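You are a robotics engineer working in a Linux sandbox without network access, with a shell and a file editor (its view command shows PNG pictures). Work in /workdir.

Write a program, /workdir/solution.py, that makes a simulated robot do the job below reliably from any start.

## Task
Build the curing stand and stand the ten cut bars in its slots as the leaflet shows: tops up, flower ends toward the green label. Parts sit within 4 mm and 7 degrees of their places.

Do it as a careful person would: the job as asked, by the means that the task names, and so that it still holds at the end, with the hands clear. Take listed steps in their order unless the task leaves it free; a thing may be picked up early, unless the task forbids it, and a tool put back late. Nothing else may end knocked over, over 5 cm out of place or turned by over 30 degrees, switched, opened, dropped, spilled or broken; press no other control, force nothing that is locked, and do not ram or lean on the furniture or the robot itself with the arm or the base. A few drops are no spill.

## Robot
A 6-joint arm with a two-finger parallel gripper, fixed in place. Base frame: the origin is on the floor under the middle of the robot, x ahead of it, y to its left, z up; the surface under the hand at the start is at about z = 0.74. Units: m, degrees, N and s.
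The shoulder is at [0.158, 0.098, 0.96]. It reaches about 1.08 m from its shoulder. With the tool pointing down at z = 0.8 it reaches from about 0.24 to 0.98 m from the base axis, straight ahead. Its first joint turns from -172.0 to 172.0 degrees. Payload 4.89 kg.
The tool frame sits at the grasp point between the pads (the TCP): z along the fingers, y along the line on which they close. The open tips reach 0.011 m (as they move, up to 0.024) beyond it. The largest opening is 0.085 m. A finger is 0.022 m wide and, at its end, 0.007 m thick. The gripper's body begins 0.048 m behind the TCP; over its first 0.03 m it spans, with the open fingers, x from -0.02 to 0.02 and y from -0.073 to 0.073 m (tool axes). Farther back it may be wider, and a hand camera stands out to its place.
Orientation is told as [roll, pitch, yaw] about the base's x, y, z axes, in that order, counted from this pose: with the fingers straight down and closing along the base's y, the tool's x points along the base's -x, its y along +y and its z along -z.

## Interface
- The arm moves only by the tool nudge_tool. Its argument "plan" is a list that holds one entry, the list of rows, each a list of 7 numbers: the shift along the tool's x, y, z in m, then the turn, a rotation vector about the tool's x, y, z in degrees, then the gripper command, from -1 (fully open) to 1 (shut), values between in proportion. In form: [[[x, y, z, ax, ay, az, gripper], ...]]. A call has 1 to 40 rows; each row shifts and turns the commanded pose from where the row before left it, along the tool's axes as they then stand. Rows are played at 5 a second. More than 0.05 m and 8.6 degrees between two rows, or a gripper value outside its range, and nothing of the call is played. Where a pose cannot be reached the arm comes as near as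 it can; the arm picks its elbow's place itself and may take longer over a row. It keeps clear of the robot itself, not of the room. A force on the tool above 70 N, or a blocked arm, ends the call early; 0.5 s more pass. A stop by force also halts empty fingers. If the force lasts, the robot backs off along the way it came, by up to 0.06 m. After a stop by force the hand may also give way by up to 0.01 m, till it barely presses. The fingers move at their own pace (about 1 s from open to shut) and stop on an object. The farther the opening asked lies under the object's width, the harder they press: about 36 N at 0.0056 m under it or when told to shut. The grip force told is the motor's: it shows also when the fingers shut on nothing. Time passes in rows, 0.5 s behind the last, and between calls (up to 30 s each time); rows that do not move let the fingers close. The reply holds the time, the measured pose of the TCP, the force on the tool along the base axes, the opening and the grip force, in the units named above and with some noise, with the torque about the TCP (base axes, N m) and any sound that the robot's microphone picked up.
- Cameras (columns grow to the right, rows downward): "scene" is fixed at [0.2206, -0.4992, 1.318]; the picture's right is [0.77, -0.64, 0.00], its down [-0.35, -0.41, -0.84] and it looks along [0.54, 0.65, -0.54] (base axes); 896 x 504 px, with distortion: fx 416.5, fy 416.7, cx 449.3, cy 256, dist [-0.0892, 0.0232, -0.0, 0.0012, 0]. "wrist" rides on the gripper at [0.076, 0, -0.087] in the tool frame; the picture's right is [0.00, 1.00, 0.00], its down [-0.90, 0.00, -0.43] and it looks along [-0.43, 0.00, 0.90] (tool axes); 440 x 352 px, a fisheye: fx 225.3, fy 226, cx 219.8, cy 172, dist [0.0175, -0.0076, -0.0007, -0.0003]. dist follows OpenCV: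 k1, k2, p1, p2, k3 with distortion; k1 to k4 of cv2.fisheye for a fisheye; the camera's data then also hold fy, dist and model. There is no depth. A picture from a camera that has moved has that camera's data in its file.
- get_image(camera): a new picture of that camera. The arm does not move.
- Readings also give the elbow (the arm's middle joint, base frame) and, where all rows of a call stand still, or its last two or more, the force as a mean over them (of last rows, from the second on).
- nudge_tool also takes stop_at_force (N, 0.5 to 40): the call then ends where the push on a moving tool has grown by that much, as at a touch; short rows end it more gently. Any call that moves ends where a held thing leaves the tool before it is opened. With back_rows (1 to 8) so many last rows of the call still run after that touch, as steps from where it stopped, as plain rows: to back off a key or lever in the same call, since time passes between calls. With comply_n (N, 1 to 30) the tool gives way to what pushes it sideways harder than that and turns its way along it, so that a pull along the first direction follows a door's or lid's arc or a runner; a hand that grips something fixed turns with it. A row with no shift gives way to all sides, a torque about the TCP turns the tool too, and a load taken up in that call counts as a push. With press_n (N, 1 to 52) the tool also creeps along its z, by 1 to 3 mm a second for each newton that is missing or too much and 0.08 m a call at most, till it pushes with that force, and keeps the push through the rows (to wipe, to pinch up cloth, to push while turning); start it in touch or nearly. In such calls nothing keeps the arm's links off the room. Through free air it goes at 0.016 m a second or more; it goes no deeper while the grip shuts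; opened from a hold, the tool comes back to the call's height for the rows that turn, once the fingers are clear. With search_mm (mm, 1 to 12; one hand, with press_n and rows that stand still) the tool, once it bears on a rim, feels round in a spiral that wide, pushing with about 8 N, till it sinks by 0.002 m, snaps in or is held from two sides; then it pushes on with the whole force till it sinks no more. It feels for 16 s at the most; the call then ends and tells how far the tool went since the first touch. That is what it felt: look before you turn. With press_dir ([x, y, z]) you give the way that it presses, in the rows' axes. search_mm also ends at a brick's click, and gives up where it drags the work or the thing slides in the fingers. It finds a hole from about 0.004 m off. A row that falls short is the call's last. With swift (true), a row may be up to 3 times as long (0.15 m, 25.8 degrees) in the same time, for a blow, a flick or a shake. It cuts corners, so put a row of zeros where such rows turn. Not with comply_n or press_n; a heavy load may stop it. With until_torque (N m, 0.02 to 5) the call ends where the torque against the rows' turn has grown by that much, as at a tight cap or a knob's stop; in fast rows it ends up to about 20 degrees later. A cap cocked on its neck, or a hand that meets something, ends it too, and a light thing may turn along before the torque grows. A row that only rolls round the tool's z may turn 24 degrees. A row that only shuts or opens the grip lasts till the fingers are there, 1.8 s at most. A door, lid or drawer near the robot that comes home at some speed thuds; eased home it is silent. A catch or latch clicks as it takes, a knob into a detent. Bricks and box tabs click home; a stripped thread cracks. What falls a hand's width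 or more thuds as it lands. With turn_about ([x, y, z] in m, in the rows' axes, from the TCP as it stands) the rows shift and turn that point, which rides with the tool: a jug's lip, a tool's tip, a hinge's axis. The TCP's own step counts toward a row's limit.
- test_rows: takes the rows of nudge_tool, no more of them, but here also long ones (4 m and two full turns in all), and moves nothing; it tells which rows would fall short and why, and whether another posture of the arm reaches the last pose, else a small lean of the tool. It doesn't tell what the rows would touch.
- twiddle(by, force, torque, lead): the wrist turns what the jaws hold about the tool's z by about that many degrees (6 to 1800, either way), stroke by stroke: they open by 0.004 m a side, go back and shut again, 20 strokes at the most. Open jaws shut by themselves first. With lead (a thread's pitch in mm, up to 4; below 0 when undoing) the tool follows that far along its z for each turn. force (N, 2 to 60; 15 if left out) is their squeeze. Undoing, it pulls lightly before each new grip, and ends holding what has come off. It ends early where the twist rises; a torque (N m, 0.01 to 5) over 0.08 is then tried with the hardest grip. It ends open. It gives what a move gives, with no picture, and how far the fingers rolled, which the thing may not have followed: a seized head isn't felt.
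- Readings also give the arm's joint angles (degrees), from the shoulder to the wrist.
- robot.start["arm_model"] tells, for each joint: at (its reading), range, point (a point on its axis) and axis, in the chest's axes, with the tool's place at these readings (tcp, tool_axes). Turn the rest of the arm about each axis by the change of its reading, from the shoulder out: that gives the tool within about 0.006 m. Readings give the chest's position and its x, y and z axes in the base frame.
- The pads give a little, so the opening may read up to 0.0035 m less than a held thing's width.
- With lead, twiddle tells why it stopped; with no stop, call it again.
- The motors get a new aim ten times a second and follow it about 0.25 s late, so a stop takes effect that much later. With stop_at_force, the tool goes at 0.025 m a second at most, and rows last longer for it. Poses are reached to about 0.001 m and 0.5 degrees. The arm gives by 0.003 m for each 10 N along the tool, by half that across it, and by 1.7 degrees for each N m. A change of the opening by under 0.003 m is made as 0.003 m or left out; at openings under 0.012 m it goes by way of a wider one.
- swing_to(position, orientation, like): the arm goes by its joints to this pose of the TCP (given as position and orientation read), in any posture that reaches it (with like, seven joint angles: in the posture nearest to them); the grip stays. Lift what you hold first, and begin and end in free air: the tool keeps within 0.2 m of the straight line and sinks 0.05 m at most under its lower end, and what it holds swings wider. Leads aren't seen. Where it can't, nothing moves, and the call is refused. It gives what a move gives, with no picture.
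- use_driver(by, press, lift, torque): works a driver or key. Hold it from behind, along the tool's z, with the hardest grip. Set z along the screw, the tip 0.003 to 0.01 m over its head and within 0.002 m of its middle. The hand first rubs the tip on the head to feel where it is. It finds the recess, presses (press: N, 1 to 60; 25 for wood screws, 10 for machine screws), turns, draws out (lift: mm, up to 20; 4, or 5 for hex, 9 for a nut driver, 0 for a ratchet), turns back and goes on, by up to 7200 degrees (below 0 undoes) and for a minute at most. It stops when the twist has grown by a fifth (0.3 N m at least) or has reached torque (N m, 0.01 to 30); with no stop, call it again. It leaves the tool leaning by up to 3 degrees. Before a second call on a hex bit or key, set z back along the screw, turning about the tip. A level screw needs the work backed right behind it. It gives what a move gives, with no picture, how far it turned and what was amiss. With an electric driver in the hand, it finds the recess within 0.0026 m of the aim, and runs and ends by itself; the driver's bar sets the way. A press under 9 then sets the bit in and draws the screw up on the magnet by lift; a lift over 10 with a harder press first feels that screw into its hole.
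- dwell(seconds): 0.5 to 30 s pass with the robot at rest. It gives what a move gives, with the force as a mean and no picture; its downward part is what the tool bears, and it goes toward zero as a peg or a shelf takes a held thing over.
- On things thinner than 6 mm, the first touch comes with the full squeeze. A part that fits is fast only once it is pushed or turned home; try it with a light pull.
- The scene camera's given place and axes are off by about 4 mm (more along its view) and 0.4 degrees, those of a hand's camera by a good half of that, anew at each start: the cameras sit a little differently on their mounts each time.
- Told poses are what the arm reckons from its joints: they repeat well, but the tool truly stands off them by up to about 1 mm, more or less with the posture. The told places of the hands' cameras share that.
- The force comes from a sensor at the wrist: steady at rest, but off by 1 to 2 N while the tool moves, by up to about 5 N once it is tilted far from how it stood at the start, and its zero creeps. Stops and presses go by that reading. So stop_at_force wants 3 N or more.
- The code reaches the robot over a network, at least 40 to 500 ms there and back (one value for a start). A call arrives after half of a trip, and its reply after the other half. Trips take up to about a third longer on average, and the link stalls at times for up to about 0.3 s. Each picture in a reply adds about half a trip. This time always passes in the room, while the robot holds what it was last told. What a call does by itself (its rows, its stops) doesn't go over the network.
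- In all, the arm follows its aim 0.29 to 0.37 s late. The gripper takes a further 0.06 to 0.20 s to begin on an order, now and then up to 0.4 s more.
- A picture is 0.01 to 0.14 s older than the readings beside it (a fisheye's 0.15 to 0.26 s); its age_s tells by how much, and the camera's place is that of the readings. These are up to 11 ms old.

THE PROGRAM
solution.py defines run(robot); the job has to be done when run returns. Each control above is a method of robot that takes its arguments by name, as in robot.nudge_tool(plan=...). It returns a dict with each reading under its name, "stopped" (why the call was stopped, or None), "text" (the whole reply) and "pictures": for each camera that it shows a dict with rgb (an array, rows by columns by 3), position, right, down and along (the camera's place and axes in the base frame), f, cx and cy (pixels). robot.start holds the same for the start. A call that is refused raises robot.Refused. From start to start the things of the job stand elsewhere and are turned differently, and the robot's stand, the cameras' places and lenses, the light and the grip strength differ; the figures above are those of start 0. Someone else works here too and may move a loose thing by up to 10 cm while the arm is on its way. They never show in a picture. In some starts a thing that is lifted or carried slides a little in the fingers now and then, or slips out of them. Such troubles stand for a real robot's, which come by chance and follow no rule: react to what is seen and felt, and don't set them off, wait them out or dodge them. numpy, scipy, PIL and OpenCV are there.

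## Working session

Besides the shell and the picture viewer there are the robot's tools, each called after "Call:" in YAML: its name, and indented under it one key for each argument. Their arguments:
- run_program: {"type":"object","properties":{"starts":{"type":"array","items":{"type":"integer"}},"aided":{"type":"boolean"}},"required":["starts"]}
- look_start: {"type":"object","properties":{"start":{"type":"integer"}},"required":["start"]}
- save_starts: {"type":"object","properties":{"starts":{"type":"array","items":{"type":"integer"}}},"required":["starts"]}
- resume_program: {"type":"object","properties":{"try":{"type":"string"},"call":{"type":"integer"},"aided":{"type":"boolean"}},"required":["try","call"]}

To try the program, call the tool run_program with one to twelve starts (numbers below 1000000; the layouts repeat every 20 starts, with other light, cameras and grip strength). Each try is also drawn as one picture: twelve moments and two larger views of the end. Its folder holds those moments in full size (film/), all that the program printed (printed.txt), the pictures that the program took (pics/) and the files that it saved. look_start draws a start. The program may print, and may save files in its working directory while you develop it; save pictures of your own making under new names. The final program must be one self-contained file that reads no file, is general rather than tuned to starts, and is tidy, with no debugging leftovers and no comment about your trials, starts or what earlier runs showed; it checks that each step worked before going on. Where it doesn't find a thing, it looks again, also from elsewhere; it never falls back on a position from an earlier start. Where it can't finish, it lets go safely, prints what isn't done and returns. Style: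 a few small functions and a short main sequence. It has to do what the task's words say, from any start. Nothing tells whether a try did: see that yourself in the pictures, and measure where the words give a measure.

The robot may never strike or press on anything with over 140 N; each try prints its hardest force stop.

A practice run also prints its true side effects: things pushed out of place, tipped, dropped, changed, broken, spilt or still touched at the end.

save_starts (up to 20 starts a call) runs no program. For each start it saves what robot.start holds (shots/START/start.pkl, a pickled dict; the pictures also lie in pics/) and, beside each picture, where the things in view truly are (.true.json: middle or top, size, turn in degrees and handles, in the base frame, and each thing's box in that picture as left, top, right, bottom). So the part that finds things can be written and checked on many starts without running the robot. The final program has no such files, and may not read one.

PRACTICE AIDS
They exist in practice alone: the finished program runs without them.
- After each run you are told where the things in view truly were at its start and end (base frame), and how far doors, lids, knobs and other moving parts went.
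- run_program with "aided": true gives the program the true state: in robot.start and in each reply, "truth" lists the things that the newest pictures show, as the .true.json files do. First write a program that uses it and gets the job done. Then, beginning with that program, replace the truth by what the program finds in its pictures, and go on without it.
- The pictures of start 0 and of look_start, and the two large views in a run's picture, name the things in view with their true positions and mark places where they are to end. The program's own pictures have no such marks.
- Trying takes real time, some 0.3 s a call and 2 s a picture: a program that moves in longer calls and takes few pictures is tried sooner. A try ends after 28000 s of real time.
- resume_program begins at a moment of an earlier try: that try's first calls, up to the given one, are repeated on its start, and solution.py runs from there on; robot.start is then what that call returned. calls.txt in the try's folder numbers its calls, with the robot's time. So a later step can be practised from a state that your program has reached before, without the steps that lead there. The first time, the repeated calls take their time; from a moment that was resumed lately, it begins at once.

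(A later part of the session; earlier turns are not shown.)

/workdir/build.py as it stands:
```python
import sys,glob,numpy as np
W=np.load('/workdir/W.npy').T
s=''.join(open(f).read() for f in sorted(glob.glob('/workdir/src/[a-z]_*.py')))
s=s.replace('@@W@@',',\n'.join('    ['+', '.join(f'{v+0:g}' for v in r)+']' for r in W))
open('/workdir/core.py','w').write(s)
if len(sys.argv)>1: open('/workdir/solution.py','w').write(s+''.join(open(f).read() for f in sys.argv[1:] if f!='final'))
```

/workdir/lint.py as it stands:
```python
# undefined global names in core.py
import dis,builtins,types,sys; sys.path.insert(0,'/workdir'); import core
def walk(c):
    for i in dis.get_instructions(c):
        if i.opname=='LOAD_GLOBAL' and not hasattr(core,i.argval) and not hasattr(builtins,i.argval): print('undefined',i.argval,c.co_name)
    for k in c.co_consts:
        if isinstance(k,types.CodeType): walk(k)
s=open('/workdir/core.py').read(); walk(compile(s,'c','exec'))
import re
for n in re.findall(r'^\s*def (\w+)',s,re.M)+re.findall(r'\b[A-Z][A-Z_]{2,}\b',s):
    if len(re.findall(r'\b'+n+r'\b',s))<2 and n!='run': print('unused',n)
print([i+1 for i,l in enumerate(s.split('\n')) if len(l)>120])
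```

Call:
run_program:
  starts: [9,2,6,13]
  aided: true

```text
start 9: the program ran to its end; ended at 539 s after 231 calls; force stops 0; side effects: none; picture: runs/042_start9/film.png
truly, at the start (base frame, m): curing stand base middle [0.757, -0.001, 0.756], turned -94.0 degrees; upper deck middle [0.583, 0.02, 0.753], turned -84.0 degrees; cut soap bar middle [0.658, 0.429, 0.788], turned -86.0 degrees; cut soap bar middle [0.662, 0.379, 0.788], turned -86.0 degrees; cut soap bar middle [0.666, 0.329, 0.788], turned -86.0 degrees; cut soap bar middle [0.669, 0.279, 0.788], turned -86.0 degrees; cut soap bar middle [0.673, 0.229, 0.788], turned -86.0 degrees; stand post middle [0.77, 0.377, 0.815], turned -86.0 degrees; stand post middle [0.776, 0.297, 0.815], turned -86.0 degrees; cut soap bar middle [0.637, -0.195, 0.788], turned -90.0 degrees; cut soap bar middle [0.637, -0.245, 0.788], turned -90.0 degrees; cut soap bar middle [0.637, -0.295, 0.788], turned -90.0 degrees; cut soap bar middle [0.637, -0.345, 0.788], turned -90.0 degrees; cut soap bar middle [0.637, -0.395, 0.788], turned -90.0 degrees; stand post middle [0.745, -0.255, 0.815], turned -90.0 degrees; stand post middle [0.745, -0.335, 0.815], turned -90.0 degrees
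truly, at the end (base frame, m): curing stand base middle [0.756, -0.002, 0.756], turned -94.0 degrees; upper deck middle [0.756, -0.003, 0.871], turned -94.0 degrees; cut soap bar middle [0.658, 0.428, 0.788], turned -86.0 degrees; cut soap bar middle [0.662, 0.378, 0.788], turned -86.0 degrees; cut soap bar middle [0.666, 0.328, 0.788], turned -86.0 degrees; cut soap bar middle [0.669, 0.278, 0.788], turned -86.0 degrees; cut soap bar middle [0.673, 0.229, 0.788], turned -86.0 degrees; stand post middle [0.722, 0.128, 0.808], turned -146.0 degrees; stand post middle [0.806, 0.123, 0.808], turned -55.0 degrees; cut soap bar middle [0.762, 0.087, 0.796], turned -94.0 degrees; cut soap bar middle [0.759, 0.042, 0.796], turned -93.0 degrees; cut soap bar middle [0.755, -0.003, 0.796], turned -93.0 degrees; cut soap bar middle [0.753, -0.048, 0.796], turned -93.0 degrees; cut soap bar middle [0.75, -0.093, 0.796], turned -94.0 degrees; stand post middle [0.79, -0.133, 0.808], turned -111.0 degrees; stand post middle [0.706, -0.128, 0.808], turned -134.0 degrees
Looking again: test drop at 0.79
DECK SEATED
The stand is built and holds all ten bars.

start 2: the program ran to its end; ended at 1079 s after 393 calls; force stops 0; side effects: none; picture: runs/042_start2/film.png
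truly, at the start (base frame, m): curing stand base middle [0.669, 0.067, 0.756], turned -91.0 degrees; upper deck middle [0.519, 0.058, 0.753], turned -85.0 degrees; cut soap bar middle [0.616, 0.474, 0.788], turned -89.0 degrees; cut soap bar middle [0.616, 0.424, 0.788], turned -89.0 degrees; cut soap bar middle [0.617, 0.374, 0.788], turned -89.0 degrees; cut soap bar middle [0.617, 0.324, 0.788], turned -89.0 degrees; cut soap bar middle [0.618, 0.274, 0.788], turned -89.0 degrees; stand post middle [0.725, 0.415, 0.815], turned -89.0 degrees; stand post middle [0.725, 0.335, 0.815], turned -89.0 degrees; cut soap bar middle [0.589, -0.139, 0.788], turned -90.0 degrees; cut soap bar middle [0.589, -0.189, 0.788], turned -90.0 degrees; cut soap bar middle [0.59, -0.239, 0.788], turned -90.0 degrees; cut soap bar middle [0.59, -0.289, 0.788], turned -90.0 degrees; cut soap bar middle [0.59, -0.339, 0.788], turned -90.0 degrees; stand post middle [0.698, -0.199, 0.815], turned -90.0 degrees; stand post middle [0.698, -0.279, 0.815], turned -90.0 degrees
truly, at the end (base frame, m): curing stand base middle [0.673, 0.065, 0.756], turned -91.0 degrees; upper deck middle [0.518, 0.064, 0.753], turned -85.0 degrees; cut soap bar middle [0.616, 0.474, 0.788], turned -89.0 degrees; cut soap bar middle [0.616, 0.424, 0.788], turned -89.0 degrees; cut soap bar middle [0.617, 0.374, 0.788], turned -89.0 degrees; cut soap bar middle [0.617, 0.324, 0.788], turned -89.0 degrees; cut soap bar middle [0.618, 0.274, 0.788], turned -89.0 degrees; stand post middle [0.673, 0.215, 0.748], turned 91.0 degrees; stand post middle [0.64, 0.234, 0.748], turned -87.0 degrees; cut soap bar middle [0.674, 0.155, 0.796], turned -91.0 degrees; cut soap bar middle [0.673, 0.111, 0.796], turned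 -90.0 degrees; cut soap bar middle [0.674, 0.065, 0.796], turned -91.0 degrees; cut soap bar middle [0.671, 0.021, 0.796], turned -91.0 degrees; cut soap bar middle [0.671, -0.024, 0.796], turned -90.0 degrees; stand post middle [0.712, -0.064, 0.808], turned -87.0 degrees; stand post middle [0.628, -0.062, 0.808], turned -124.0 degrees
Looking again: test drop at 0.53
Looking again: the fingers did not close on the deck
Looking again: the fingers did not close on the deck
Looking again: the fingers did not close on the deck
Looking again: the fingers did not close on the deck
Looking again: the fingers did not close on the deck
Looking again: the fingers did not close on the deck
Not done: posts (2 missing), upper deck (1 missing), upper bars (5 missing)

start 6: the program ran to its end; ended at 787 s after 297 calls; force stops 0; side effects: none; picture: runs/042_start6/film.png
truly, at the start (base frame, m): curing stand base middle [0.662, 0.123, 0.756], turned -84.0 degrees; upper deck middle [0.506, 0.119, 0.753], turned -89.0 degrees; cut soap bar middle [0.573, 0.528, 0.788], turned -96.0 degrees; cut soap bar middle [0.568, 0.478, 0.788], turned -96.0 degrees; cut soap bar middle [0.563, 0.428, 0.788], turned -96.0 degrees; cut soap bar middle [0.558, 0.379, 0.788], turned -96.0 degrees; cut soap bar middle [0.553, 0.329, 0.788], turned -96.0 degrees; stand post middle [0.675, 0.457, 0.815], turned -96.0 degrees; stand post middle [0.667, 0.378, 0.815], turned -96.0 degrees; cut soap bar middle [0.579, -0.097, 0.788], turned -105.0 degrees; cut soap bar middle [0.566, -0.146, 0.788], turned -105.0 degrees; cut soap bar middle [0.553, -0.194, 0.788], turned -105.0 degrees; cut soap bar middle [0.541, -0.242, 0.788], turned -105.0 degrees; cut soap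 bar middle [0.528, -0.291, 0.788], turned -105.0 degrees; stand post middle [0.668, -0.183, 0.815], turned -105.0 degrees; stand post middle [0.648, -0.26, 0.815], turned -105.0 degrees
truly, at the end (base frame, m): curing stand base middle [0.666, 0.123, 0.756], turned -84.0 degrees; upper deck middle [0.534, 0.071, 0.753], turned -78.0 degrees; cut soap bar middle [0.573, 0.528, 0.788], turned -96.0 degrees; cut soap bar middle [0.568, 0.478, 0.788], turned -96.0 degrees; cut soap bar middle [0.563, 0.428, 0.788], turned -96.0 degrees; cut soap bar middle [0.558, 0.379, 0.788], turned -96.0 degrees; cut soap bar middle [0.553, 0.329, 0.788], turned -96.0 degrees; stand post middle [0.61, 0.246, 0.808], turned -162.0 degrees; stand post middle [0.694, 0.255, 0.808], turned -61.0 degrees; cut soap bar middle [0.657, 0.212, 0.796], turned -83.0 degrees; cut soap bar middle [0.66, 0.167, 0.796], turned -83.0 degrees; cut soap bar middle [0.666, 0.123, 0.796], turned -84.0 degrees; cut soap bar middle [0.669, 0.078, 0.796], turned -84.0 degrees; cut soap bar middle [0.676, 0.033, 0.796], turned -84.0 degrees; stand post middle [0.722, 0.001, 0.808], turned -115.0 degrees; stand post middle [0.638, -0.009, 0.808], turned -139.0 degrees
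Looking again: test drop at 0.47
Looking again: the fingers did not close on the deck
Looking again: the fingers did not close on the deck
Looking again: the fingers did not close on the deck
Looking again: the fingers did not close on the deck
Looking again: the fingers did not close on the deck
Not done: upper deck (1 missing), upper bars (5 missing)

start 13: the program ran to its end; ended at 1020 s after 455 calls; force stops 0; side effects: none; picture: runs/042_start13/film.png
truly, at the start (base frame, m): curing stand base middle [0.705, 0.015, 0.756], turned -90.0 degrees; upper deck middle [0.542, 0.016, 0.753], turned -86.0 degrees; cut soap bar middle [0.579, 0.416, 0.788], turned -65.0 degrees; cut soap bar middle [0.601, 0.37, 0.788], turned -65.0 degrees; cut soap bar middle [0.622, 0.325, 0.788], turned -65.0 degrees; cut soap bar middle [0.643, 0.28, 0.788], turned -65.0 degrees; cut soap bar middle [0.664, 0.234, 0.788], turned -65.0 degrees; stand post middle [0.703, 0.407, 0.815], turned -65.0 degrees; stand post middle [0.737, 0.335, 0.815], turned -65.0 degrees; cut soap bar middle [0.63, -0.196, 0.788], turned -103.0 degrees; cut soap bar middle [0.619, -0.245, 0.788], turned -103.0 degrees; cut soap bar middle [0.608, -0.294, 0.788], turned -103.0 degrees; cut soap bar middle [0.597, -0.343, 0.788], turned -103.0 degrees; cut soap bar middle [0.586, -0.391, 0.788], turned -103.0 degrees; stand post middle [0.722, -0.278, 0.815], turned -103.0 degrees; stand post middle [0.704, -0.357, 0.815], turned -103.0 degrees
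truly, at the end (base frame, m): curing stand base middle [0.709, 0.025, 0.756], turned -91.0 degrees; upper deck middle [0.549, 0.026, 0.753], turned -77.0 degrees; cut soap bar middle [0.579, 0.416, 0.788], turned -65.0 degrees; cut soap bar middle [0.6, 0.371, 0.788], turned -65.0 degrees; cut soap bar middle [0.622, 0.325, 0.788], turned -65.0 degrees; cut soap bar middle [0.643, 0.28, 0.788], turned -65.0 degrees; cut soap bar middle [0.664, 0.235, 0.788], turned -65.0 degrees; stand post middle [0.668, 0.154, 0.808], turned -132.0 degrees; stand post middle [0.752, 0.153, 0.808], turned -35.0 degrees; cut soap bar middle [0.706, -0.064, 0.796], turned -91.0 degrees; cut soap bar middle [0.71, 0.116, 0.796], turned -91.0 degrees; cut soap bar middle [0.708, 0.07, 0.796], turned -91.0 degrees; cut soap bar middle [0.707, 0.026, 0.796], turned -91.0 degrees; cut soap bar middle [0.707, -0.019, 0.796], turned -91.0 degrees; stand post middle [0.749, -0.104, 0.808], turned -113.0 degrees; stand post middle [0.664, -0.102, 0.808], turned -124.0 degrees
Looking again: stopped in row 21: the held thing left the tool; the commanded pose is now the measured one
Looking again: stopped in row 20: the held thing left the tool; the commanded pose is now the measured one
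Looking again: the bar does not go down
Looking again: test drop at 0.47
Looking again: the fingers did not close on the deck
Looking again: the fingers did not close on the deck
Looking again: the fingers did not close on the deck
Looking again: the fingers did not close on the deck
Looking again: the fingers did not close on the deck
Not done: upper deck (1 missing), upper bars (5 missing)
```

```bash
cd /workdir; ls runs | wc -l; grep -l "left the tool" runs/*/printed.txt | wc -l; cat runs/*/printed.txt | grep -c "left the tool"; cat runs/*/printed.txt | grep -o "row [0-9]*: the held" | awk '{print $2+0}' | sort -n | uniq -c | awk '{printf "%s:%s ",$2,$1}'; echo; sed -n 160,175p runs/040_start1043/calls.txt | cut -c1-250
```

```text
139
27
40
1:1 3:1 4:3 5:9 6:4 7:1 8:1 9:2 10:1 11:2 12:1 14:1 15:1 17:2 18:1 20:1 21:2 24:1 25:2 27:1 
160 359.1 s get_image
161 362.6 s nudge_tool
162 364.0 s nudge_tool
163 364.2 s get_image
164 368.7 s nudge_tool
165 368.9 s get_image
166 371.4 s nudge_tool
167 374.3 s nudge_tool
168 375.5 s nudge_tool
169 377.5 s nudge_tool
170 380.3 s nudge_tool
171 382.1 s nudge_tool
172 382.3 s get_image
173 385.8 s nudge_tool
174 386.0 s get_image
175 389.3 s nudge_tool
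```

View /workdir/runs/042_start6/film.png

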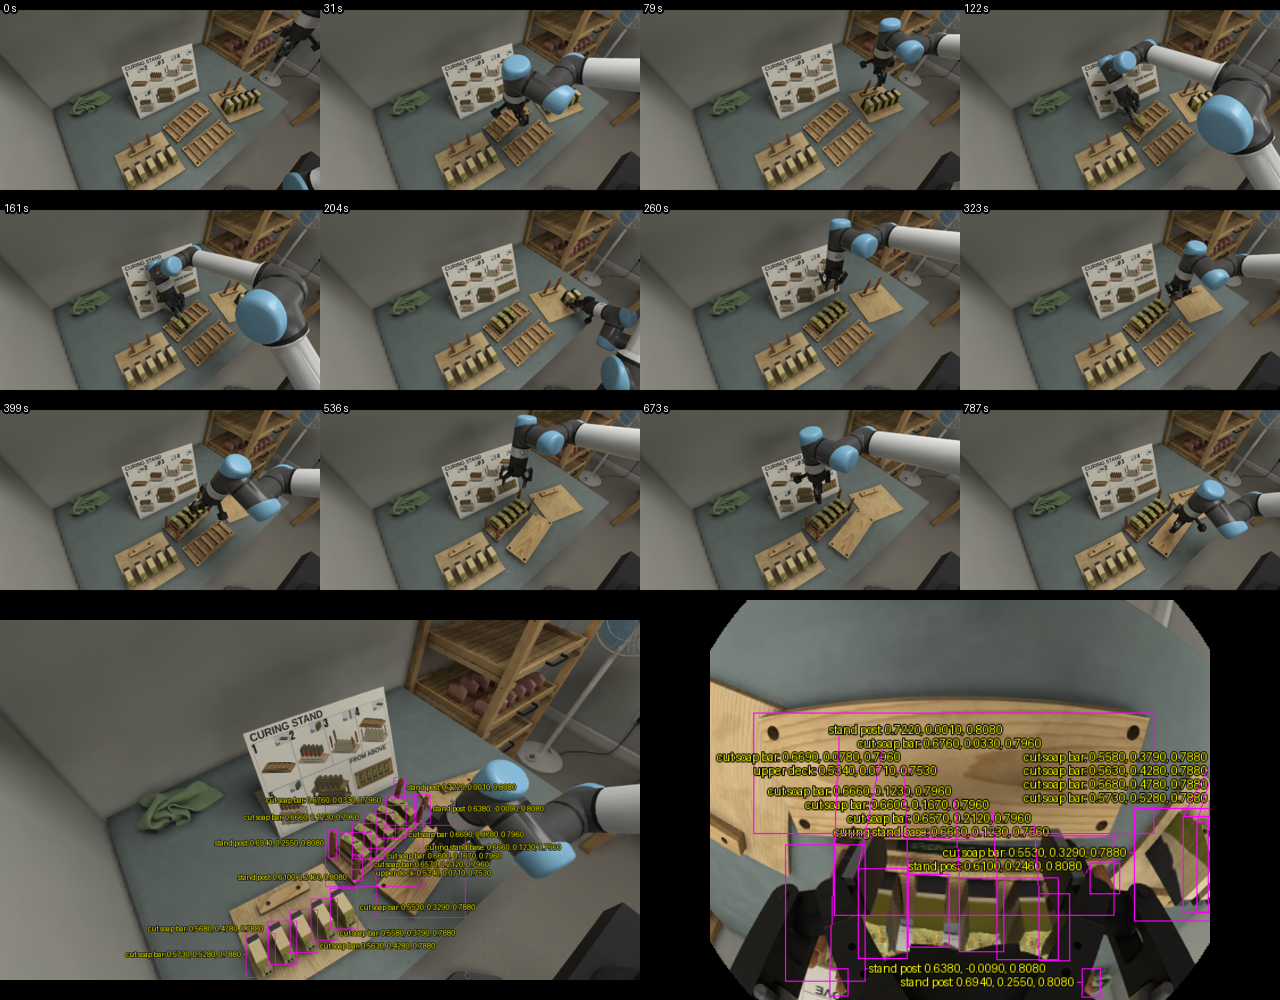

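```bash
cd /workdir && python3 build.py final && ./py lint.py && cp solution.py final_v5.py && rm -rf src_bak8 && cp -r src src_bak8 && grep -c "test\b" solution.py; tail -5 solution.py
```

```text
unused TCP
unused INTER_CUBIC
[]
0
            print(f"Looking again: {trouble}")
            setbacks += 1
            if setbacks == 6:
                break
    print("Not done: " + ", ".join(undone) if undone else "The stand is built and holds all ten bars.")
```

Call:
run_program:
  starts: [1044,1045,1046,1047,1048,1049,1050,1051,1052,1053]

```text
start 1044: the program ran to its end; ended at 751 s after 288 calls; force stops 0; side effects: none; picture: runs/043_start1044/film.png
truly, at the start (base frame, m): curing stand base middle [0.79, 0.112, 0.756], turned -94.0 degrees; upper deck middle [0.628, 0.109, 0.753], turned -90.0 degrees; cut soap bar middle [0.674, 0.524, 0.788], turned -77.0 degrees; cut soap bar middle [0.685, 0.475, 0.788], turned -77.0 degrees; cut soap bar middle [0.696, 0.426, 0.788], turned -77.0 degrees; cut soap bar middle [0.708, 0.378, 0.788], turned -77.0 degrees; cut soap bar middle [0.719, 0.329, 0.788], turned -77.0 degrees; stand post middle [0.793, 0.489, 0.815], turned -77.0 degrees; stand post middle [0.811, 0.411, 0.815], turned -77.0 degrees; cut soap bar middle [0.709, -0.097, 0.788], turned -92.0 degrees; cut soap bar middle [0.707, -0.147, 0.788], turned -92.0 degrees; cut soap bar middle [0.705, -0.197, 0.788], turned -92.0 degrees; cut soap bar middle [0.703, -0.246, 0.788], turned -92.0 degrees; cut soap bar middle [0.701, -0.296, 0.788], turned -92.0 degrees; stand post middle [0.814, -0.161, 0.815], turned -92.0 degrees; stand post middle [0.811, -0.241, 0.815], turned -92.0 degrees
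truly, at the end (base frame, m): curing stand base middle [0.789, 0.111, 0.756], turned -94.0 degrees; upper deck middle [0.79, 0.11, 0.871], turned -94.0 degrees; cut soap bar middle [0.796, 0.199, 0.908], turned -94.0 degrees; cut soap bar middle [0.793, 0.154, 0.908], turned -94.0 degrees; cut soap bar middle [0.79, 0.109, 0.908], turned -94.0 degrees; cut soap bar middle [0.786, 0.064, 0.908], turned -94.0 degrees; cut soap bar middle [0.784, 0.019, 0.908], turned -94.0 degrees; stand post middle [0.756, 0.241, 0.808], turned -53.0 degrees; stand post middle [0.84, 0.235, 0.808], turned -55.0 degrees; cut soap bar middle [0.795, 0.2, 0.796], turned -94.0 degrees; cut soap bar middle [0.791, 0.155, 0.796], turned -94.0 degrees; cut soap bar middle [0.789, 0.11, 0.796], turned -94.0 degrees; cut soap bar middle [0.786, 0.065, 0.796], turned -94.0 degrees; cut soap bar middle [0.783, 0.02, 0.796], turned -94.0 degrees; stand post middle [0.823, -0.02, 0.808], turned -122.0 degrees; stand post middle [0.739, -0.014, 0.808], turned -133.0 degrees
The stand is built and holds all ten bars.

start 1045: the program ran to its end; ended at 742 s after 342 calls; force stops 0; side effects: none; picture: runs/043_start1045/film.png
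truly, at the start (base frame, m): curing stand base middle [0.633, 0.048, 0.756], turned -94.0 degrees; upper deck middle [0.489, 0.054, 0.753], turned -90.0 degrees; cut soap bar middle [0.509, 0.464, 0.788], turned -78.0 degrees; cut soap bar middle [0.519, 0.415, 0.788], turned -78.0 degrees; cut soap bar middle [0.53, 0.366, 0.788], turned -78.0 degrees; cut soap bar middle [0.54, 0.317, 0.788], turned -78.0 degrees; cut soap bar middle [0.55, 0.268, 0.788], turned -78.0 degrees; stand post middle [0.627, 0.427, 0.815], turned -78.0 degrees; stand post middle [0.644, 0.349, 0.815], turned -78.0 degrees; cut soap bar middle [0.536, -0.15, 0.788], turned -87.0 degrees; cut soap bar middle [0.538, -0.2, 0.788], turned -87.0 degrees; cut soap bar middle [0.541, -0.25, 0.788], turned -87.0 degrees; cut soap bar middle [0.543, -0.3, 0.788], turned -87.0 degrees; cut soap bar middle [0.546, -0.35, 0.788], turned -87.0 degrees; stand post middle [0.647, -0.205, 0.815], turned -87.0 degrees; stand post middle [0.651, -0.285, 0.815], turned -87.0 degrees
truly, at the end (base frame, m): curing stand base middle [0.634, 0.049, 0.756], turned -94.0 degrees; upper deck middle [0.634, 0.049, 0.871], turned -94.0 degrees; cut soap bar middle [0.639, 0.139, 0.908], turned -94.0 degrees; cut soap bar middle [0.636, 0.094, 0.908], turned -93.0 degrees; cut soap bar middle [0.633, 0.05, 0.908], turned -94.0 degrees; cut soap bar middle [0.631, 0.005, 0.908], turned -94.0 degrees; cut soap bar middle [0.628, -0.04, 0.908], turned -94.0 degrees; stand post middle [0.6, 0.179, 0.808], turned -54.0 degrees; stand post middle [0.684, 0.174, 0.808], turned -64.0 degrees; cut soap bar middle [0.64, 0.138, 0.796], turned -94.0 degrees; cut soap bar middle [0.638, 0.094, 0.796], turned -93.0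 degrees; cut soap bar middle [0.633, 0.049, 0.796], turned -94.0 degrees; cut soap bar middle [0.631, 0.004, 0.796], turned -94.0 degrees; cut soap bar middle [0.629, -0.04, 0.796], turned -94.0 degrees; stand post middle [0.667, -0.082, 0.808], turned -107.0 degrees; stand post middle [0.583, -0.077, 0.808], turned -109.0 degrees
Looking again: stopped in row 16: the held thing left the tool; the commanded pose is now the measured one
Looking again: stopped in row 19: the held thing left the tool; the commanded pose is now the measured one
The stand is built and holds all ten bars.

start 1046: the program ran to its end; ended at 605 s after 252 calls; force stops 0; side effects: none; picture: runs/043_start1046/film.png
truly, at the start (base frame, m): curing stand base middle [0.662, 0.123, 0.756], turned -84.0 degrees; upper deck middle [0.506, 0.119, 0.753], turned -89.0 degrees; cut soap bar middle [0.573, 0.528, 0.788], turned -96.0 degrees; cut soap bar middle [0.568, 0.478, 0.788], turned -96.0 degrees; cut soap bar middle [0.563, 0.428, 0.788], turned -96.0 degrees; cut soap bar middle [0.558, 0.379, 0.788], turned -96.0 degrees; cut soap bar middle [0.553, 0.329, 0.788], turned -96.0 degrees; stand post middle [0.675, 0.457, 0.815], turned -96.0 degrees; stand post middle [0.667, 0.378, 0.815], turned -96.0 degrees; cut soap bar middle [0.579, -0.097, 0.788], turned -105.0 degrees; cut soap bar middle [0.566, -0.146, 0.788], turned -105.0 degrees; cut soap bar middle [0.553, -0.194, 0.788], turned -105.0 degrees; cut soap bar middle [0.541, -0.242, 0.788], turned -105.0 degrees; cut soap bar middle [0.528, -0.291, 0.788], turned -105.0 degrees; stand post middle [0.668, -0.183, 0.815], turned -105.0 degrees; stand post middle [0.648, -0.26, 0.815], turned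 -105.0 degrees
truly, at the end (base frame, m): curing stand base middle [0.663, 0.123, 0.756], turned -84.0 degrees; upper deck middle [0.662, 0.124, 0.871], turned -84.0 degrees; cut soap bar middle [0.652, 0.214, 0.908], turned -84.0 degrees; cut soap bar middle [0.658, 0.17, 0.908], turned -84.0 degrees; cut soap bar middle [0.662, 0.125, 0.908], turned -84.0 degrees; cut soap bar middle [0.668, 0.08, 0.908], turned -84.0 degrees; cut soap bar middle [0.672, 0.036, 0.908], turned -84.0 degrees; stand post middle [0.608, 0.247, 0.808], turned -166.0 degrees; stand post middle [0.691, 0.255, 0.808], turned -63.0 degrees; cut soap bar middle [0.654, 0.214, 0.796], turned -84.0 degrees; cut soap bar middle [0.658, 0.169, 0.796], turned -84.0 degrees; cut soap bar middle [0.664, 0.124, 0.796], turned -84.0 degrees; cut soap bar middle [0.667, 0.079, 0.796], turned -84.0 degrees; cut soap bar middle [0.672, 0.034, 0.796], turned -84.0 degrees; stand post middle [0.718, 0.001, 0.808], turned -112.0 degrees; stand post middle [0.635, -0.008, 0.808], turned -118.0 degrees
The stand is built and holds all ten bars.

start 1047: the program ran to its end; ended at 580 s after 268 calls; force stops 0; side effects: none; picture: runs/043_start1047/film.png
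truly, at the start (base frame, m): curing stand base middle [0.678, -0.045, 0.756], turned -91.0 degrees; upper deck middle [0.524, -0.038, 0.753], turned -90.0 degrees; cut soap bar middle [0.601, 0.379, 0.788], turned -101.0 degrees; cut soap bar middle [0.591, 0.33, 0.788], turned -101.0 degrees; cut soap bar middle [0.582, 0.28, 0.788], turned -101.0 degrees; cut soap bar middle [0.572, 0.231, 0.788], turned -101.0 degrees; cut soap bar middle [0.563, 0.182, 0.788], turned -101.0 degrees; stand post middle [0.695, 0.299, 0.815], turned -101.0 degrees; stand post middle [0.68, 0.221, 0.815], turned -101.0 degrees; cut soap bar middle [0.627, -0.246, 0.788], turned -95.0 degrees; cut soap bar middle [0.623, -0.296, 0.788], turned -95.0 degrees; cut soap bar middle [0.618, -0.346, 0.788], turned -95.0 degrees; cut soap bar middle [0.613, -0.395, 0.788], turned -95.0 degrees; cut soap bar middle [0.608, -0.445, 0.788], turned -95.0 degrees; stand post middle [0.729, -0.316, 0.815], turned -95.0 degrees; stand post middle [0.722, -0.396, 0.815], turned -95.0 degrees
truly, at the end (base frame, m): curing stand base middle [0.679, -0.046, 0.756], turned -91.0 degrees; upper deck middle [0.679, -0.047, 0.871], turned -91.0 degrees; cut soap bar middle [0.68, 0.043, 0.908], turned -91.0 degrees; cut soap bar middle [0.678, -0.002, 0.908], turned -91.0 degrees; cut soap bar middle [0.678, -0.048, 0.908], turned -91.0 degrees; cut soap bar middle [0.677, -0.093, 0.908], turned -91.0 degrees; cut soap bar middle [0.677, -0.138, 0.908], turned -91.0 degrees; stand post middle [0.639, 0.083, 0.808], turned -159.0 degrees; stand post middle [0.723, 0.081, 0.808], turned -69.0 degrees; cut soap bar middle [0.68, 0.044, 0.796], turned -91.0 degrees; cut soap bar middle [0.68, 0.0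, 0.796], turned -91.0 degrees; cut soap bar middle [0.678, -0.047, 0.796], turned -91.0 degrees; cut soap bar middle [0.677, -0.092, 0.796], turned -91.0 degrees; cut soap bar middle [0.679, -0.137, 0.796], turned -91.0 degrees; stand post middle [0.719, -0.175, 0.808], turned -99.0 degrees; stand post middle [0.635, -0.173, 0.808], turned -135.0 degrees
The stand is built and holds all ten bars.

start 1048: the program ran to its end; ended at 859 s after 343 calls; force stops 0; side effects: none; picture: runs/043_start1048/film.png
truly, at the start (base frame, m): curing stand base middle [0.632, 0.026, 0.756], turned -90.0 degrees; upper deck middle [0.478, 0.025, 0.753], turned -90.0 degrees; cut soap bar middle [0.54, 0.448, 0.788], turned -96.0 degrees; cut soap bar middle [0.534, 0.399, 0.788], turned -96.0 degrees; cut soap bar middle [0.529, 0.349, 0.788], turned -96.0 degrees; cut soap bar middle [0.523, 0.299, 0.788], turned -96.0 degrees; cut soap bar middle [0.517, 0.25, 0.788], turned -96.0 degrees; stand post middle [0.641, 0.377, 0.815], turned -96.0 degrees; stand post middle [0.632, 0.297, 0.815], turned -96.0 degrees; cut soap bar middle [0.58, -0.191, 0.788], turned -100.0 degrees; cut soap bar middle [0.571, -0.24, 0.788], turned -100.0 degrees; cut soap bar middle [0.562, -0.289, 0.788], turned -100.0 degrees; cut soap bar middle [0.553, -0.339, 0.788], turned -100.0 degrees; cut soap bar middle [0.544, -0.388, 0.788], turned -100.0 degrees; stand post middle [0.676, -0.27, 0.815], turned -100.0 degrees; stand post middle [0.662, -0.348, 0.815], turned -100.0 degrees
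truly, at the end (base frame, m): curing stand base middle [0.632, 0.025, 0.756], turned -90.0 degrees; upper deck middle [0.631, 0.024, 0.871], turned -90.0 degrees; cut soap bar middle [0.632, 0.114, 0.908], turned -90.0 degrees; cut soap bar middle [0.63, 0.069, 0.908], turned -91.0 degrees; cut soap bar middle [0.631, 0.024, 0.908], turned -90.0 degrees; cut soap bar middle [0.631, -0.021, 0.908], turned -90.0 degrees; cut soap bar middle [0.63, -0.066, 0.908], turned -90.0 degrees; stand post middle [0.59, 0.153, 0.808], turned -169.0 degrees; stand post middle [0.674, 0.153, 0.808], turned -85.0 degrees; cut soap bar middle [0.631, 0.115, 0.796], turned -91.0 degrees; cut soap bar middle [0.631, 0.069, 0.796], turned -90.0 degrees; cut soap bar middle [0.631, -0.064, 0.796], turned -91.0 degrees; cut soap bar middle [0.631, -0.02, 0.796], turned -90.0 degrees; cut soap bar middle [0.631, 0.025, 0.796], turned -90.0 degrees; stand post middle [0.673, -0.103, 0.808], turned -110.0 degrees; stand post middle [0.589, -0.103, 0.808], turned -113.0 degrees
Looking again: stopped in row 9: the held thing left the tool; the commanded pose is now the measured one
The stand is built and holds all ten bars.

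start 1049: the program ran to its end; ended at 549 s after 253 calls; force stops 0; side effects: none; picture: runs/043_start1049/film.png
truly, at the start (base frame, m): curing stand base middle [0.757, -0.001, 0.756], turned -94.0 degrees; upper deck middle [0.583, 0.02, 0.753], turned -84.0 degrees; cut soap bar middle [0.658, 0.429, 0.788], turned -86.0 degrees; cut soap bar middle [0.662, 0.379, 0.788], turned -86.0 degrees; cut soap bar middle [0.666, 0.329, 0.788], turned -86.0 degrees; cut soap bar middle [0.669, 0.279, 0.788], turned -86.0 degrees; cut soap bar middle [0.673, 0.229, 0.788], turned -86.0 degrees; stand post middle [0.77, 0.377, 0.815], turned -86.0 degrees; stand post middle [0.776, 0.297, 0.815], turned -86.0 degrees; cut soap bar middle [0.637, -0.195, 0.788], turned -90.0 degrees; cut soap bar middle [0.637, -0.245, 0.788], turned -90.0 degrees; cut soap bar middle [0.637, -0.295, 0.788], turned -90.0 degrees; cut soap bar middle [0.637, -0.345, 0.788], turned -90.0 degrees; cut soap bar middle [0.637, -0.395, 0.788], turned -90.0 degrees; stand post middle [0.745, -0.255, 0.815], turned -90.0 degrees; stand post middle [0.745, -0.335, 0.815], turned -90.0 degrees
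truly, at the end (base frame, m): curing stand base middle [0.758, -0.001, 0.756], turned -94.0 degrees; upper deck middle [0.758, -0.001, 0.871], turned -93.0 degrees; cut soap bar middle [0.765, 0.089, 0.908], turned -93.0 degrees; cut soap bar middle [0.762, 0.044, 0.908], turned -94.0 degrees; cut soap bar middle [0.759, -0.002, 0.908], turned -93.0 degrees; cut soap bar middle [0.756, -0.046, 0.908], turned -93.0 degrees; cut soap bar middle [0.754, -0.092, 0.908], turned -93.0 degrees; stand post middle [0.724, 0.129, 0.808], turned -157.0 degrees; stand post middle [0.808, 0.123, 0.808], turned -58.0 degrees; cut soap bar middle [0.765, 0.088, 0.796], turned -94.0 degrees; cut soap bar middle [0.762, 0.043, 0.796], turned -93.0 degrees; cut soap bar middle [0.759, -0.002, 0.796], turned -93.0 degrees; cut soap bar middle [0.756, -0.047, 0.796], turned -93.0 degrees; cut soap bar middle [0.753, -0.091, 0.796], turned -93.0 degrees; stand post middle [0.792, -0.131, 0.808], turned -104.0 degrees; stand post middle [0.708, -0.126, 0.808], turned -123.0 degrees
The stand is built and holds all ten bars.

start 1050: the program ran to its end; ended at 556 s after 259 calls; force stops 0; side effects: none; picture: runs/043_start1050/film.png
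truly, at the start (base frame, m): curing stand base middle [0.636, -0.027, 0.756], turned -91.0 degrees; upper deck middle [0.499, -0.024, 0.753], turned -89.0 degrees; cut soap bar middle [0.557, 0.367, 0.788], turned -88.0 degrees; cut soap bar middle [0.559, 0.317, 0.788], turned -88.0 degrees; cut soap bar middle [0.56, 0.267, 0.788], turned -88.0 degrees; cut soap bar middle [0.562, 0.217, 0.788], turned -88.0 degrees; cut soap bar middle [0.563, 0.168, 0.788], turned -88.0 degrees; stand post middle [0.667, 0.311, 0.815], turned -88.0 degrees; stand post middle [0.67, 0.231, 0.815], turned -88.0 degrees; cut soap bar middle [0.566, -0.238, 0.788], turned -95.0 degrees; cut soap bar middle [0.561, -0.288, 0.788], turned -95.0 degrees; cut soap bar middle [0.557, -0.337, 0.788], turned -95.0 degrees; cut soap bar middle [0.552, -0.387, 0.788], turned -95.0 degrees; cut soap bar middle [0.548, -0.437, 0.788], turned -95.0 degrees; stand post middle [0.668, -0.307, 0.815], turned -95.0 degrees; stand post middle [0.661, -0.387, 0.815], turned -95.0 degrees
truly, at the end (base frame, m): curing stand base middle [0.636, -0.026, 0.756], turned -91.0 degrees; upper deck middle [0.636, -0.025, 0.871], turned -91.0 degrees; cut soap bar middle [0.635, 0.02, 0.908], turned -91.0 degrees; cut soap bar middle [0.635, -0.025, 0.908], turned -91.0 degrees; cut soap bar middle [0.634, -0.07, 0.908], turned -91.0 degrees; cut soap bar middle [0.633, -0.115, 0.908], turned -91.0 degrees; cut soap bar middle [0.635, -0.116, 0.796], turned -91.0 degrees; stand post middle [0.596, 0.103, 0.808], turned -142.0 degrees; stand post middle [0.68, 0.101, 0.808], turned -46.0 degrees; cut soap bar middle [0.638, 0.065, 0.796], turned -91.0 degrees; cut soap bar middle [0.637, 0.02, 0.796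], turned -90.0 degrees; cut soap bar middle [0.636, -0.026, 0.796], turned -90.0 degrees; cut soap bar middle [0.637, -0.071, 0.796], turned -91.0 degrees; cut soap bar middle [0.638, 0.065, 0.908], turned -91.0 degrees; stand post middle [0.677, -0.155, 0.808], turned -106.0 degrees; stand post middle [0.593, -0.154, 0.808], turned -112.0 degrees
The stand is built and holds all ten bars.

start 1051: the program ran to its end; ended at 864 s after 395 calls; force stops 0; side effects: none; picture: runs/043_start1051/film.png
truly, at the start (base frame, m): curing stand base middle [0.83, -0.077, 0.756], turned -93.0 degrees; upper deck middle [0.671, -0.08, 0.753], turned -82.0 degrees; cut soap bar middle [0.757, 0.316, 0.788], turned -92.0 degrees; cut soap bar middle [0.755, 0.266, 0.788], turned -92.0 degrees; cut soap bar middle [0.754, 0.216, 0.788], turned -92.0 degrees; cut soap bar middle [0.752, 0.166, 0.788], turned -92.0 degrees; cut soap bar middle [0.75, 0.116, 0.788], turned -92.0 degrees; stand post middle [0.863, 0.252, 0.815], turned -92.0 degrees; stand post middle [0.86, 0.172, 0.815], turned -92.0 degrees; cut soap bar middle [0.754, -0.29, 0.788], turned -87.0 degrees; cut soap bar middle [0.756, -0.34, 0.788], turned -87.0 degrees; cut soap bar middle [0.759, -0.39, 0.788], turned -87.0 degrees; cut soap bar middle [0.761, -0.44, 0.788], turned -87.0 degrees; cut soap bar middle [0.763, -0.49, 0.788], turned -87.0 degrees; stand post middle [0.865, -0.345, 0.815], turned -87.0 degrees; stand post middle [0.868, -0.425, 0.815], turned -87.0 degrees
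truly, at the end (base frame, m): curing stand base middle [0.831, -0.076, 0.756], turned -93.0 degrees; upper deck middle [0.832, -0.076, 0.871], turned -93.0 degrees; cut soap bar middle [0.836, 0.015, 0.908], turned -93.0 degrees; cut soap bar middle [0.834, -0.03, 0.908], turned -93.0 degrees; cut soap bar middle [0.83, -0.12, 0.908], turned -93.0 degrees; cut soap bar middle [0.828, -0.165, 0.908], turned -93.0 degrees; cut soap bar middle [0.831, -0.076, 0.908], turned -93.0 degrees; stand post middle [0.796, 0.054, 0.808], turned -146.0 degrees; cut soap bar middle [0.836, 0.015, 0.796], turned -93.0 degrees; cut soap bar middle [0.833, -0.03, 0.796], turned -93.0 degrees; cut soap bar middle [0.831, -0.076, 0.796], turned -93.0 degrees; cut soap bar middle [0.829, -0.121, 0.796], turned -93.0 degrees; cut soap bar middle [0.827, -0.165, 0.796], turned -93.0 degrees; stand post middle [0.867, -0.206, 0.808], turned -99.0 degrees; stand post middle [0.783, -0.202, 0.808], turned -122.0 degrees; curing stand leaflet middle [1.119, -0.087, 0.873], turned -98.0 degrees
Looking again: stopped in row 5: the held thing left the tool; the commanded pose is now the measured one
Looking again: the bar is not where it was
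Looking again: stopped in row 7: the held thing left the tool; the commanded pose is now the measured one
The stand is built and holds all ten bars.

start 1052: the program ran to its end; ended at 716 s after 287 calls; force stops 0; side effects: none; picture: runs/043_start1052/film.png
truly, at the start (base frame, m): curing stand base middle [0.704, 0.058, 0.756], turned -86.0 degrees; upper deck middle [0.528, 0.07, 0.753], turned -92.0 degrees; cut soap bar middle [0.625, 0.471, 0.788], turned -96.0 degrees; cut soap bar middle [0.62, 0.422, 0.788], turned -96.0 degrees; cut soap bar middle [0.615, 0.372, 0.788], turned -96.0 degrees; cut soap bar middle [0.609, 0.322, 0.788], turned -96.0 degrees; cut soap bar middle [0.604, 0.273, 0.788], turned -96.0 degrees; stand post middle [0.726, 0.4, 0.815], turned -96.0 degrees; stand post middle [0.718, 0.321, 0.815], turned -96.0 degrees; cut soap bar middle [0.593, -0.139, 0.788], turned -92.0 degrees; cut soap bar middle [0.592, -0.189, 0.788], turned -92.0 degrees; cut soap bar middle [0.59, -0.239, 0.788], turned -92.0 degrees; cut soap bar middle [0.588, -0.289, 0.788], turned -92.0 degrees; cut soap bar middle [0.586, -0.339, 0.788], turned -92.0 degrees; stand post middle [0.699, -0.203, 0.815], turned -92.0 degrees; stand post middle [0.696, -0.283, 0.815], turned -92.0 degrees
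truly, at the end (base frame, m): curing stand base middle [0.704, 0.058, 0.756], turned -86.0 degrees; upper deck middle [0.704, 0.058, 0.871], turned -87.0 degrees; cut soap bar middle [0.697, 0.148, 0.908], turned -86.0 degrees; cut soap bar middle [0.699, 0.103, 0.908], turned -87.0 degrees; cut soap bar middle [0.702, 0.057, 0.908], turned -86.0 degrees; cut soap bar middle [0.705, 0.013, 0.908], turned -87.0 degrees; cut soap bar middle [0.708, -0.032, 0.908], turned -87.0 degrees; stand post middle [0.654, 0.183, 0.808], turned -164.0 degrees; stand post middle [0.738, 0.189, 0.808], turned -68.0 degrees; cut soap bar middle [0.697, 0.149, 0.796], turned -86.0 degrees; cut soap bar middle [0.702, 0.103, 0.796], turned -86.0 degrees; cut soap bar middle [0.703, 0.059, 0.796], turned -86.0 degrees; cut soap bar middle [0.706, 0.013, 0.796], turned -86.0 degrees; cut soap bar middle [0.711, -0.031, 0.796], turned -86.0 degrees; stand post middle [0.754, -0.067, 0.808], turned -101.0 degrees; stand post middle [0.67, -0.073, 0.808], turned -118.0 degrees
Looking again: stopped in row 5: the held thing left the tool; the commanded pose is now the measured one
The stand is built and holds all ten bars.

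start 1053: the program ran to its end; ended at 645 s after 254 calls; force stops 0; side effects: none; picture: runs/043_start1053/film.png
truly, at the start (base frame, m): curing stand base middle [0.705, 0.015, 0.756], turned -90.0 degrees; upper deck middle [0.542, 0.016, 0.753], turned -86.0 degrees; cut soap bar middle [0.579, 0.416, 0.788], turned -65.0 degrees; cut soap bar middle [0.6, 0.371, 0.788], turned -65.0 degrees; cut soap bar middle [0.622, 0.325, 0.788], turned -65.0 degrees; cut soap bar middle [0.643, 0.28, 0.788], turned -65.0 degrees; cut soap bar middle [0.664, 0.235, 0.788], turned -65.0 degrees; stand post middle [0.703, 0.407, 0.815], turned -65.0 degrees; stand post middle [0.736, 0.335, 0.815], turned -65.0 degrees; cut soap bar middle [0.63, -0.196, 0.788], turned -103.0 degrees; cut soap bar middle [0.619, -0.245, 0.788], turned -103.0 degrees; cut soap bar middle [0.608, -0.294, 0.788], turned -103.0 degrees; cut soap bar middle [0.597, -0.342, 0.788], turned -103.0 degrees; cut soap bar middle [0.586, -0.391, 0.788], turned -103.0 degrees; stand post middle [0.722, -0.278, 0.815], turned -103.0 degrees; stand post middle [0.705, -0.356, 0.815], turned -103.0 degrees
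truly, at the end (base frame, m): curing stand base middle [0.703, 0.018, 0.756], turned -89.0 degrees; upper deck middle [0.703, 0.019, 0.871], turned -89.0 degrees; cut soap bar middle [0.7, 0.109, 0.908], turned -89.0 degrees; cut soap bar middle [0.701, 0.064, 0.908], turned -89.0 degrees; cut soap bar middle [0.701, 0.02, 0.908], turned -89.0 degrees; cut soap bar middle [0.703, -0.026, 0.908], turned -89.0 degrees; cut soap bar middle [0.703, -0.071, 0.908], turned -89.0 degrees; stand post middle [0.66, 0.146, 0.808], turned -146.0 degrees; stand post middle [0.744, 0.146, 0.808], turned -40.0 degrees; cut soap bar middle [0.701, 0.108, 0.796], turned -90.0 degrees; cut soap bar middle [0.702, 0.064, 0.796], turned -90.0 degrees; cut soap bar middle [0.702, 0.018, 0.796], turned -89.0 degrees; cut soap bar middle [0.703, -0.027, 0.796], turned -89.0 degrees; cut soap bar middle [0.703, -0.072, 0.796], turned -89.0 degrees; stand post middle [0.746, -0.11, 0.808], turned -109.0 degrees; stand post middle [0.662, -0.11, 0.808], turned -116.0 degrees
The stand is built and holds all ten bars.
```

```bash
cd /workdir; cat ci.py; ls runs/043_start1051/pics | tail -12
```

```text
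# ci.py RUN call.. : pictures by call number -> v/pv.png
from replay import *
d=glob.glob('/workdir/runs/*'+sys.argv[1])[-1]; b=RB(d.split('/')[-1])
calls=[int(l.split()[0]) for l in open(d+'/calls.txt') if 'get_image' in l]; M=dict(zip(calls,b.order[1:])); ims=[]
for a in sys.argv[2:]:
    c=int(a); c=calls[c] if c<0 else c; v=b.view(M[c]); im=data.overlay(v,[]); cv2.putText(im,str(c),(10,40),0,1.2,(255,255,0),2); ims.append(im); print(c,M[c],np.int32(v.tool[:3,3]*1e3),np.round(v.tool[:3,2],2),'j6 %.0f'%np.degrees(last_joint(v.tool)))
data.sheet('pv',ims,min(len(ims),2 if len(ims)<5 else 3),.6 if len(ims)<5 else .5)
428_wrist.json
428_wrist.png
430_wrist.json
430_wrist.png
436_wrist.json
436_wrist.png
438_wrist.json
438_wrist.png
440_wrist.json
440_wrist.png
442_wrist.json
442_wrist.png
```

View /workdir/runs/043_start1051/film.png

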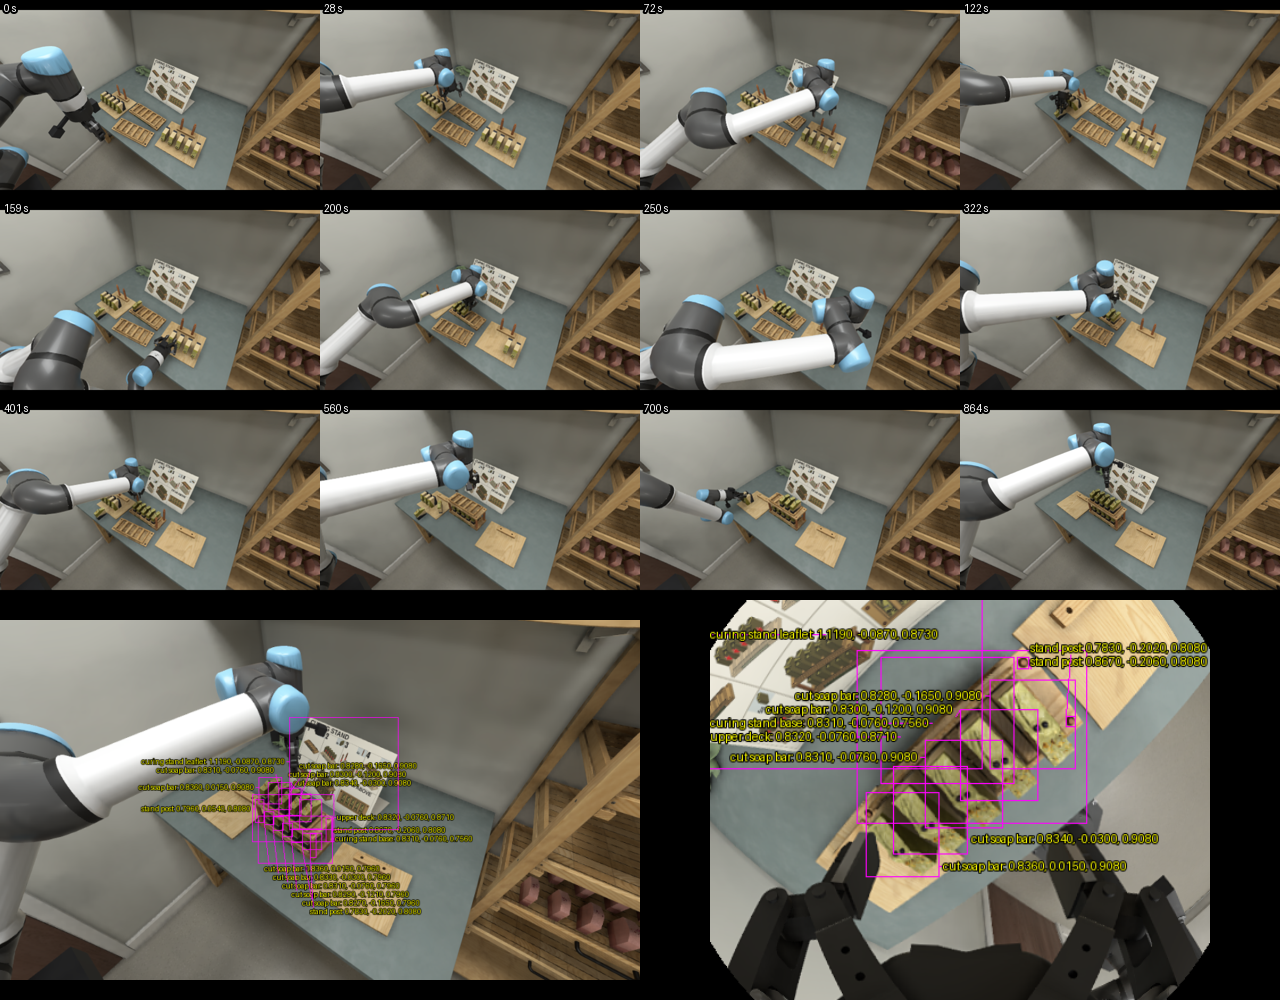

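```bash
cd /workdir && cat > /tmp/m.py <<'EOF'
import cv2,numpy as np
im=[cv2.resize(cv2.imread(f'/workdir/runs/043_start1051/pics/{n}_wrist.png'),None,fx=1.5,fy=1.5,interpolation=cv2.INTER_CUBIC) for n in (436,438,440,442)]
cv2.imwrite('/workdir/v/end1051.png',np.vstack([np.hstack(im[:2]),np.hstack(im[2:])]))
EOF
./py /tmp/m.py
```

```text
(no output)
```

View /workdir/v/end1051.png

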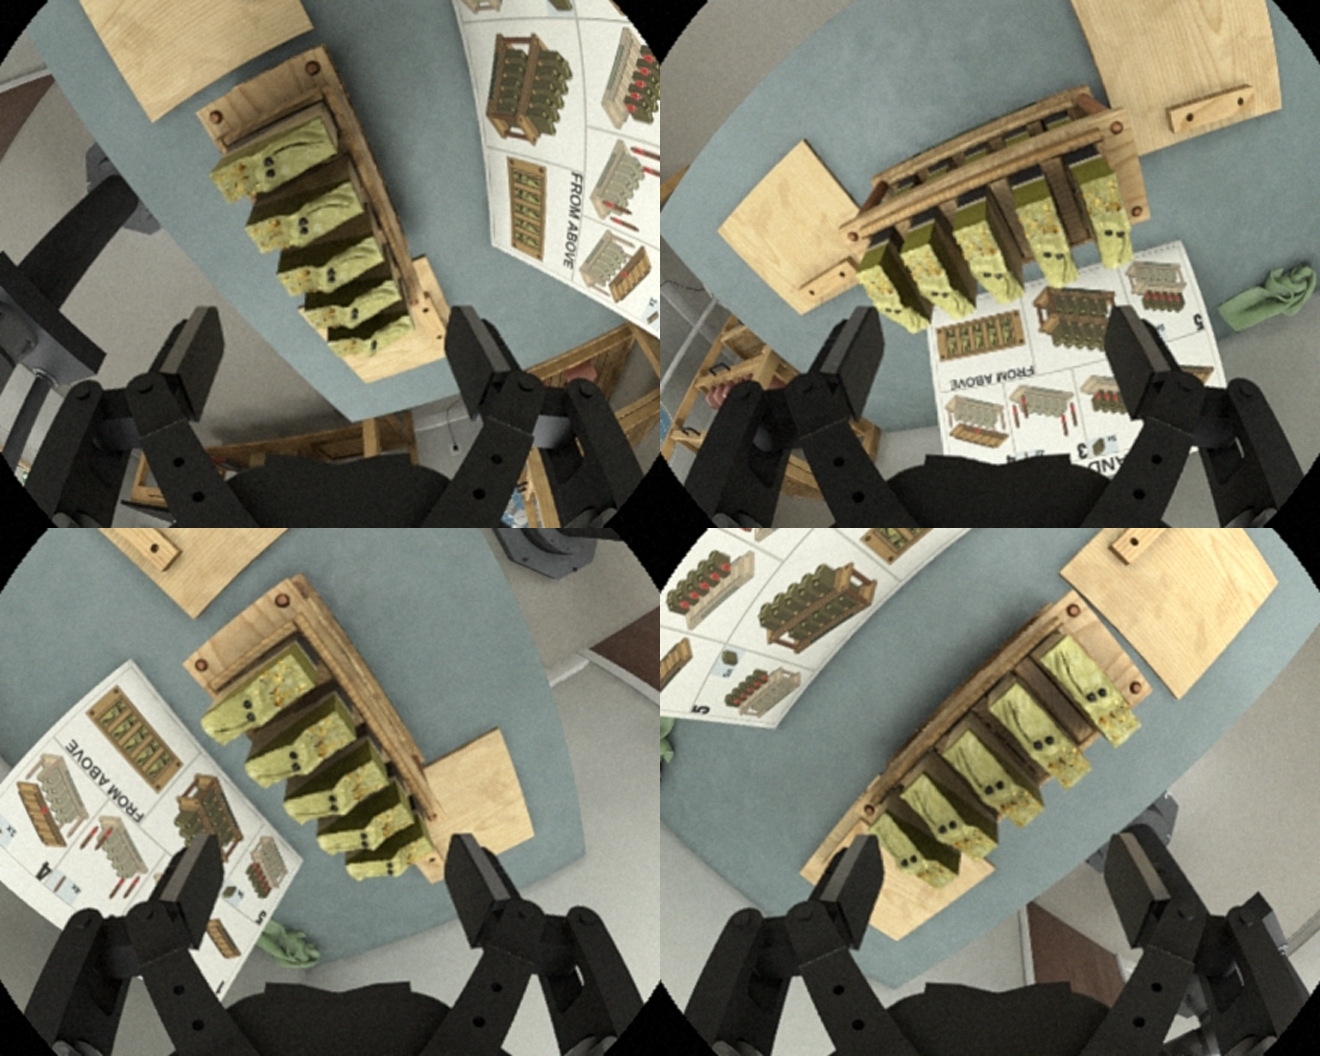

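```bash
cd /workdir; cmp solution.py final_v5.py && ls runs/043_start1051
```

```text
calls.txt
film
film.png
pics
printed.txt
solution.py
```

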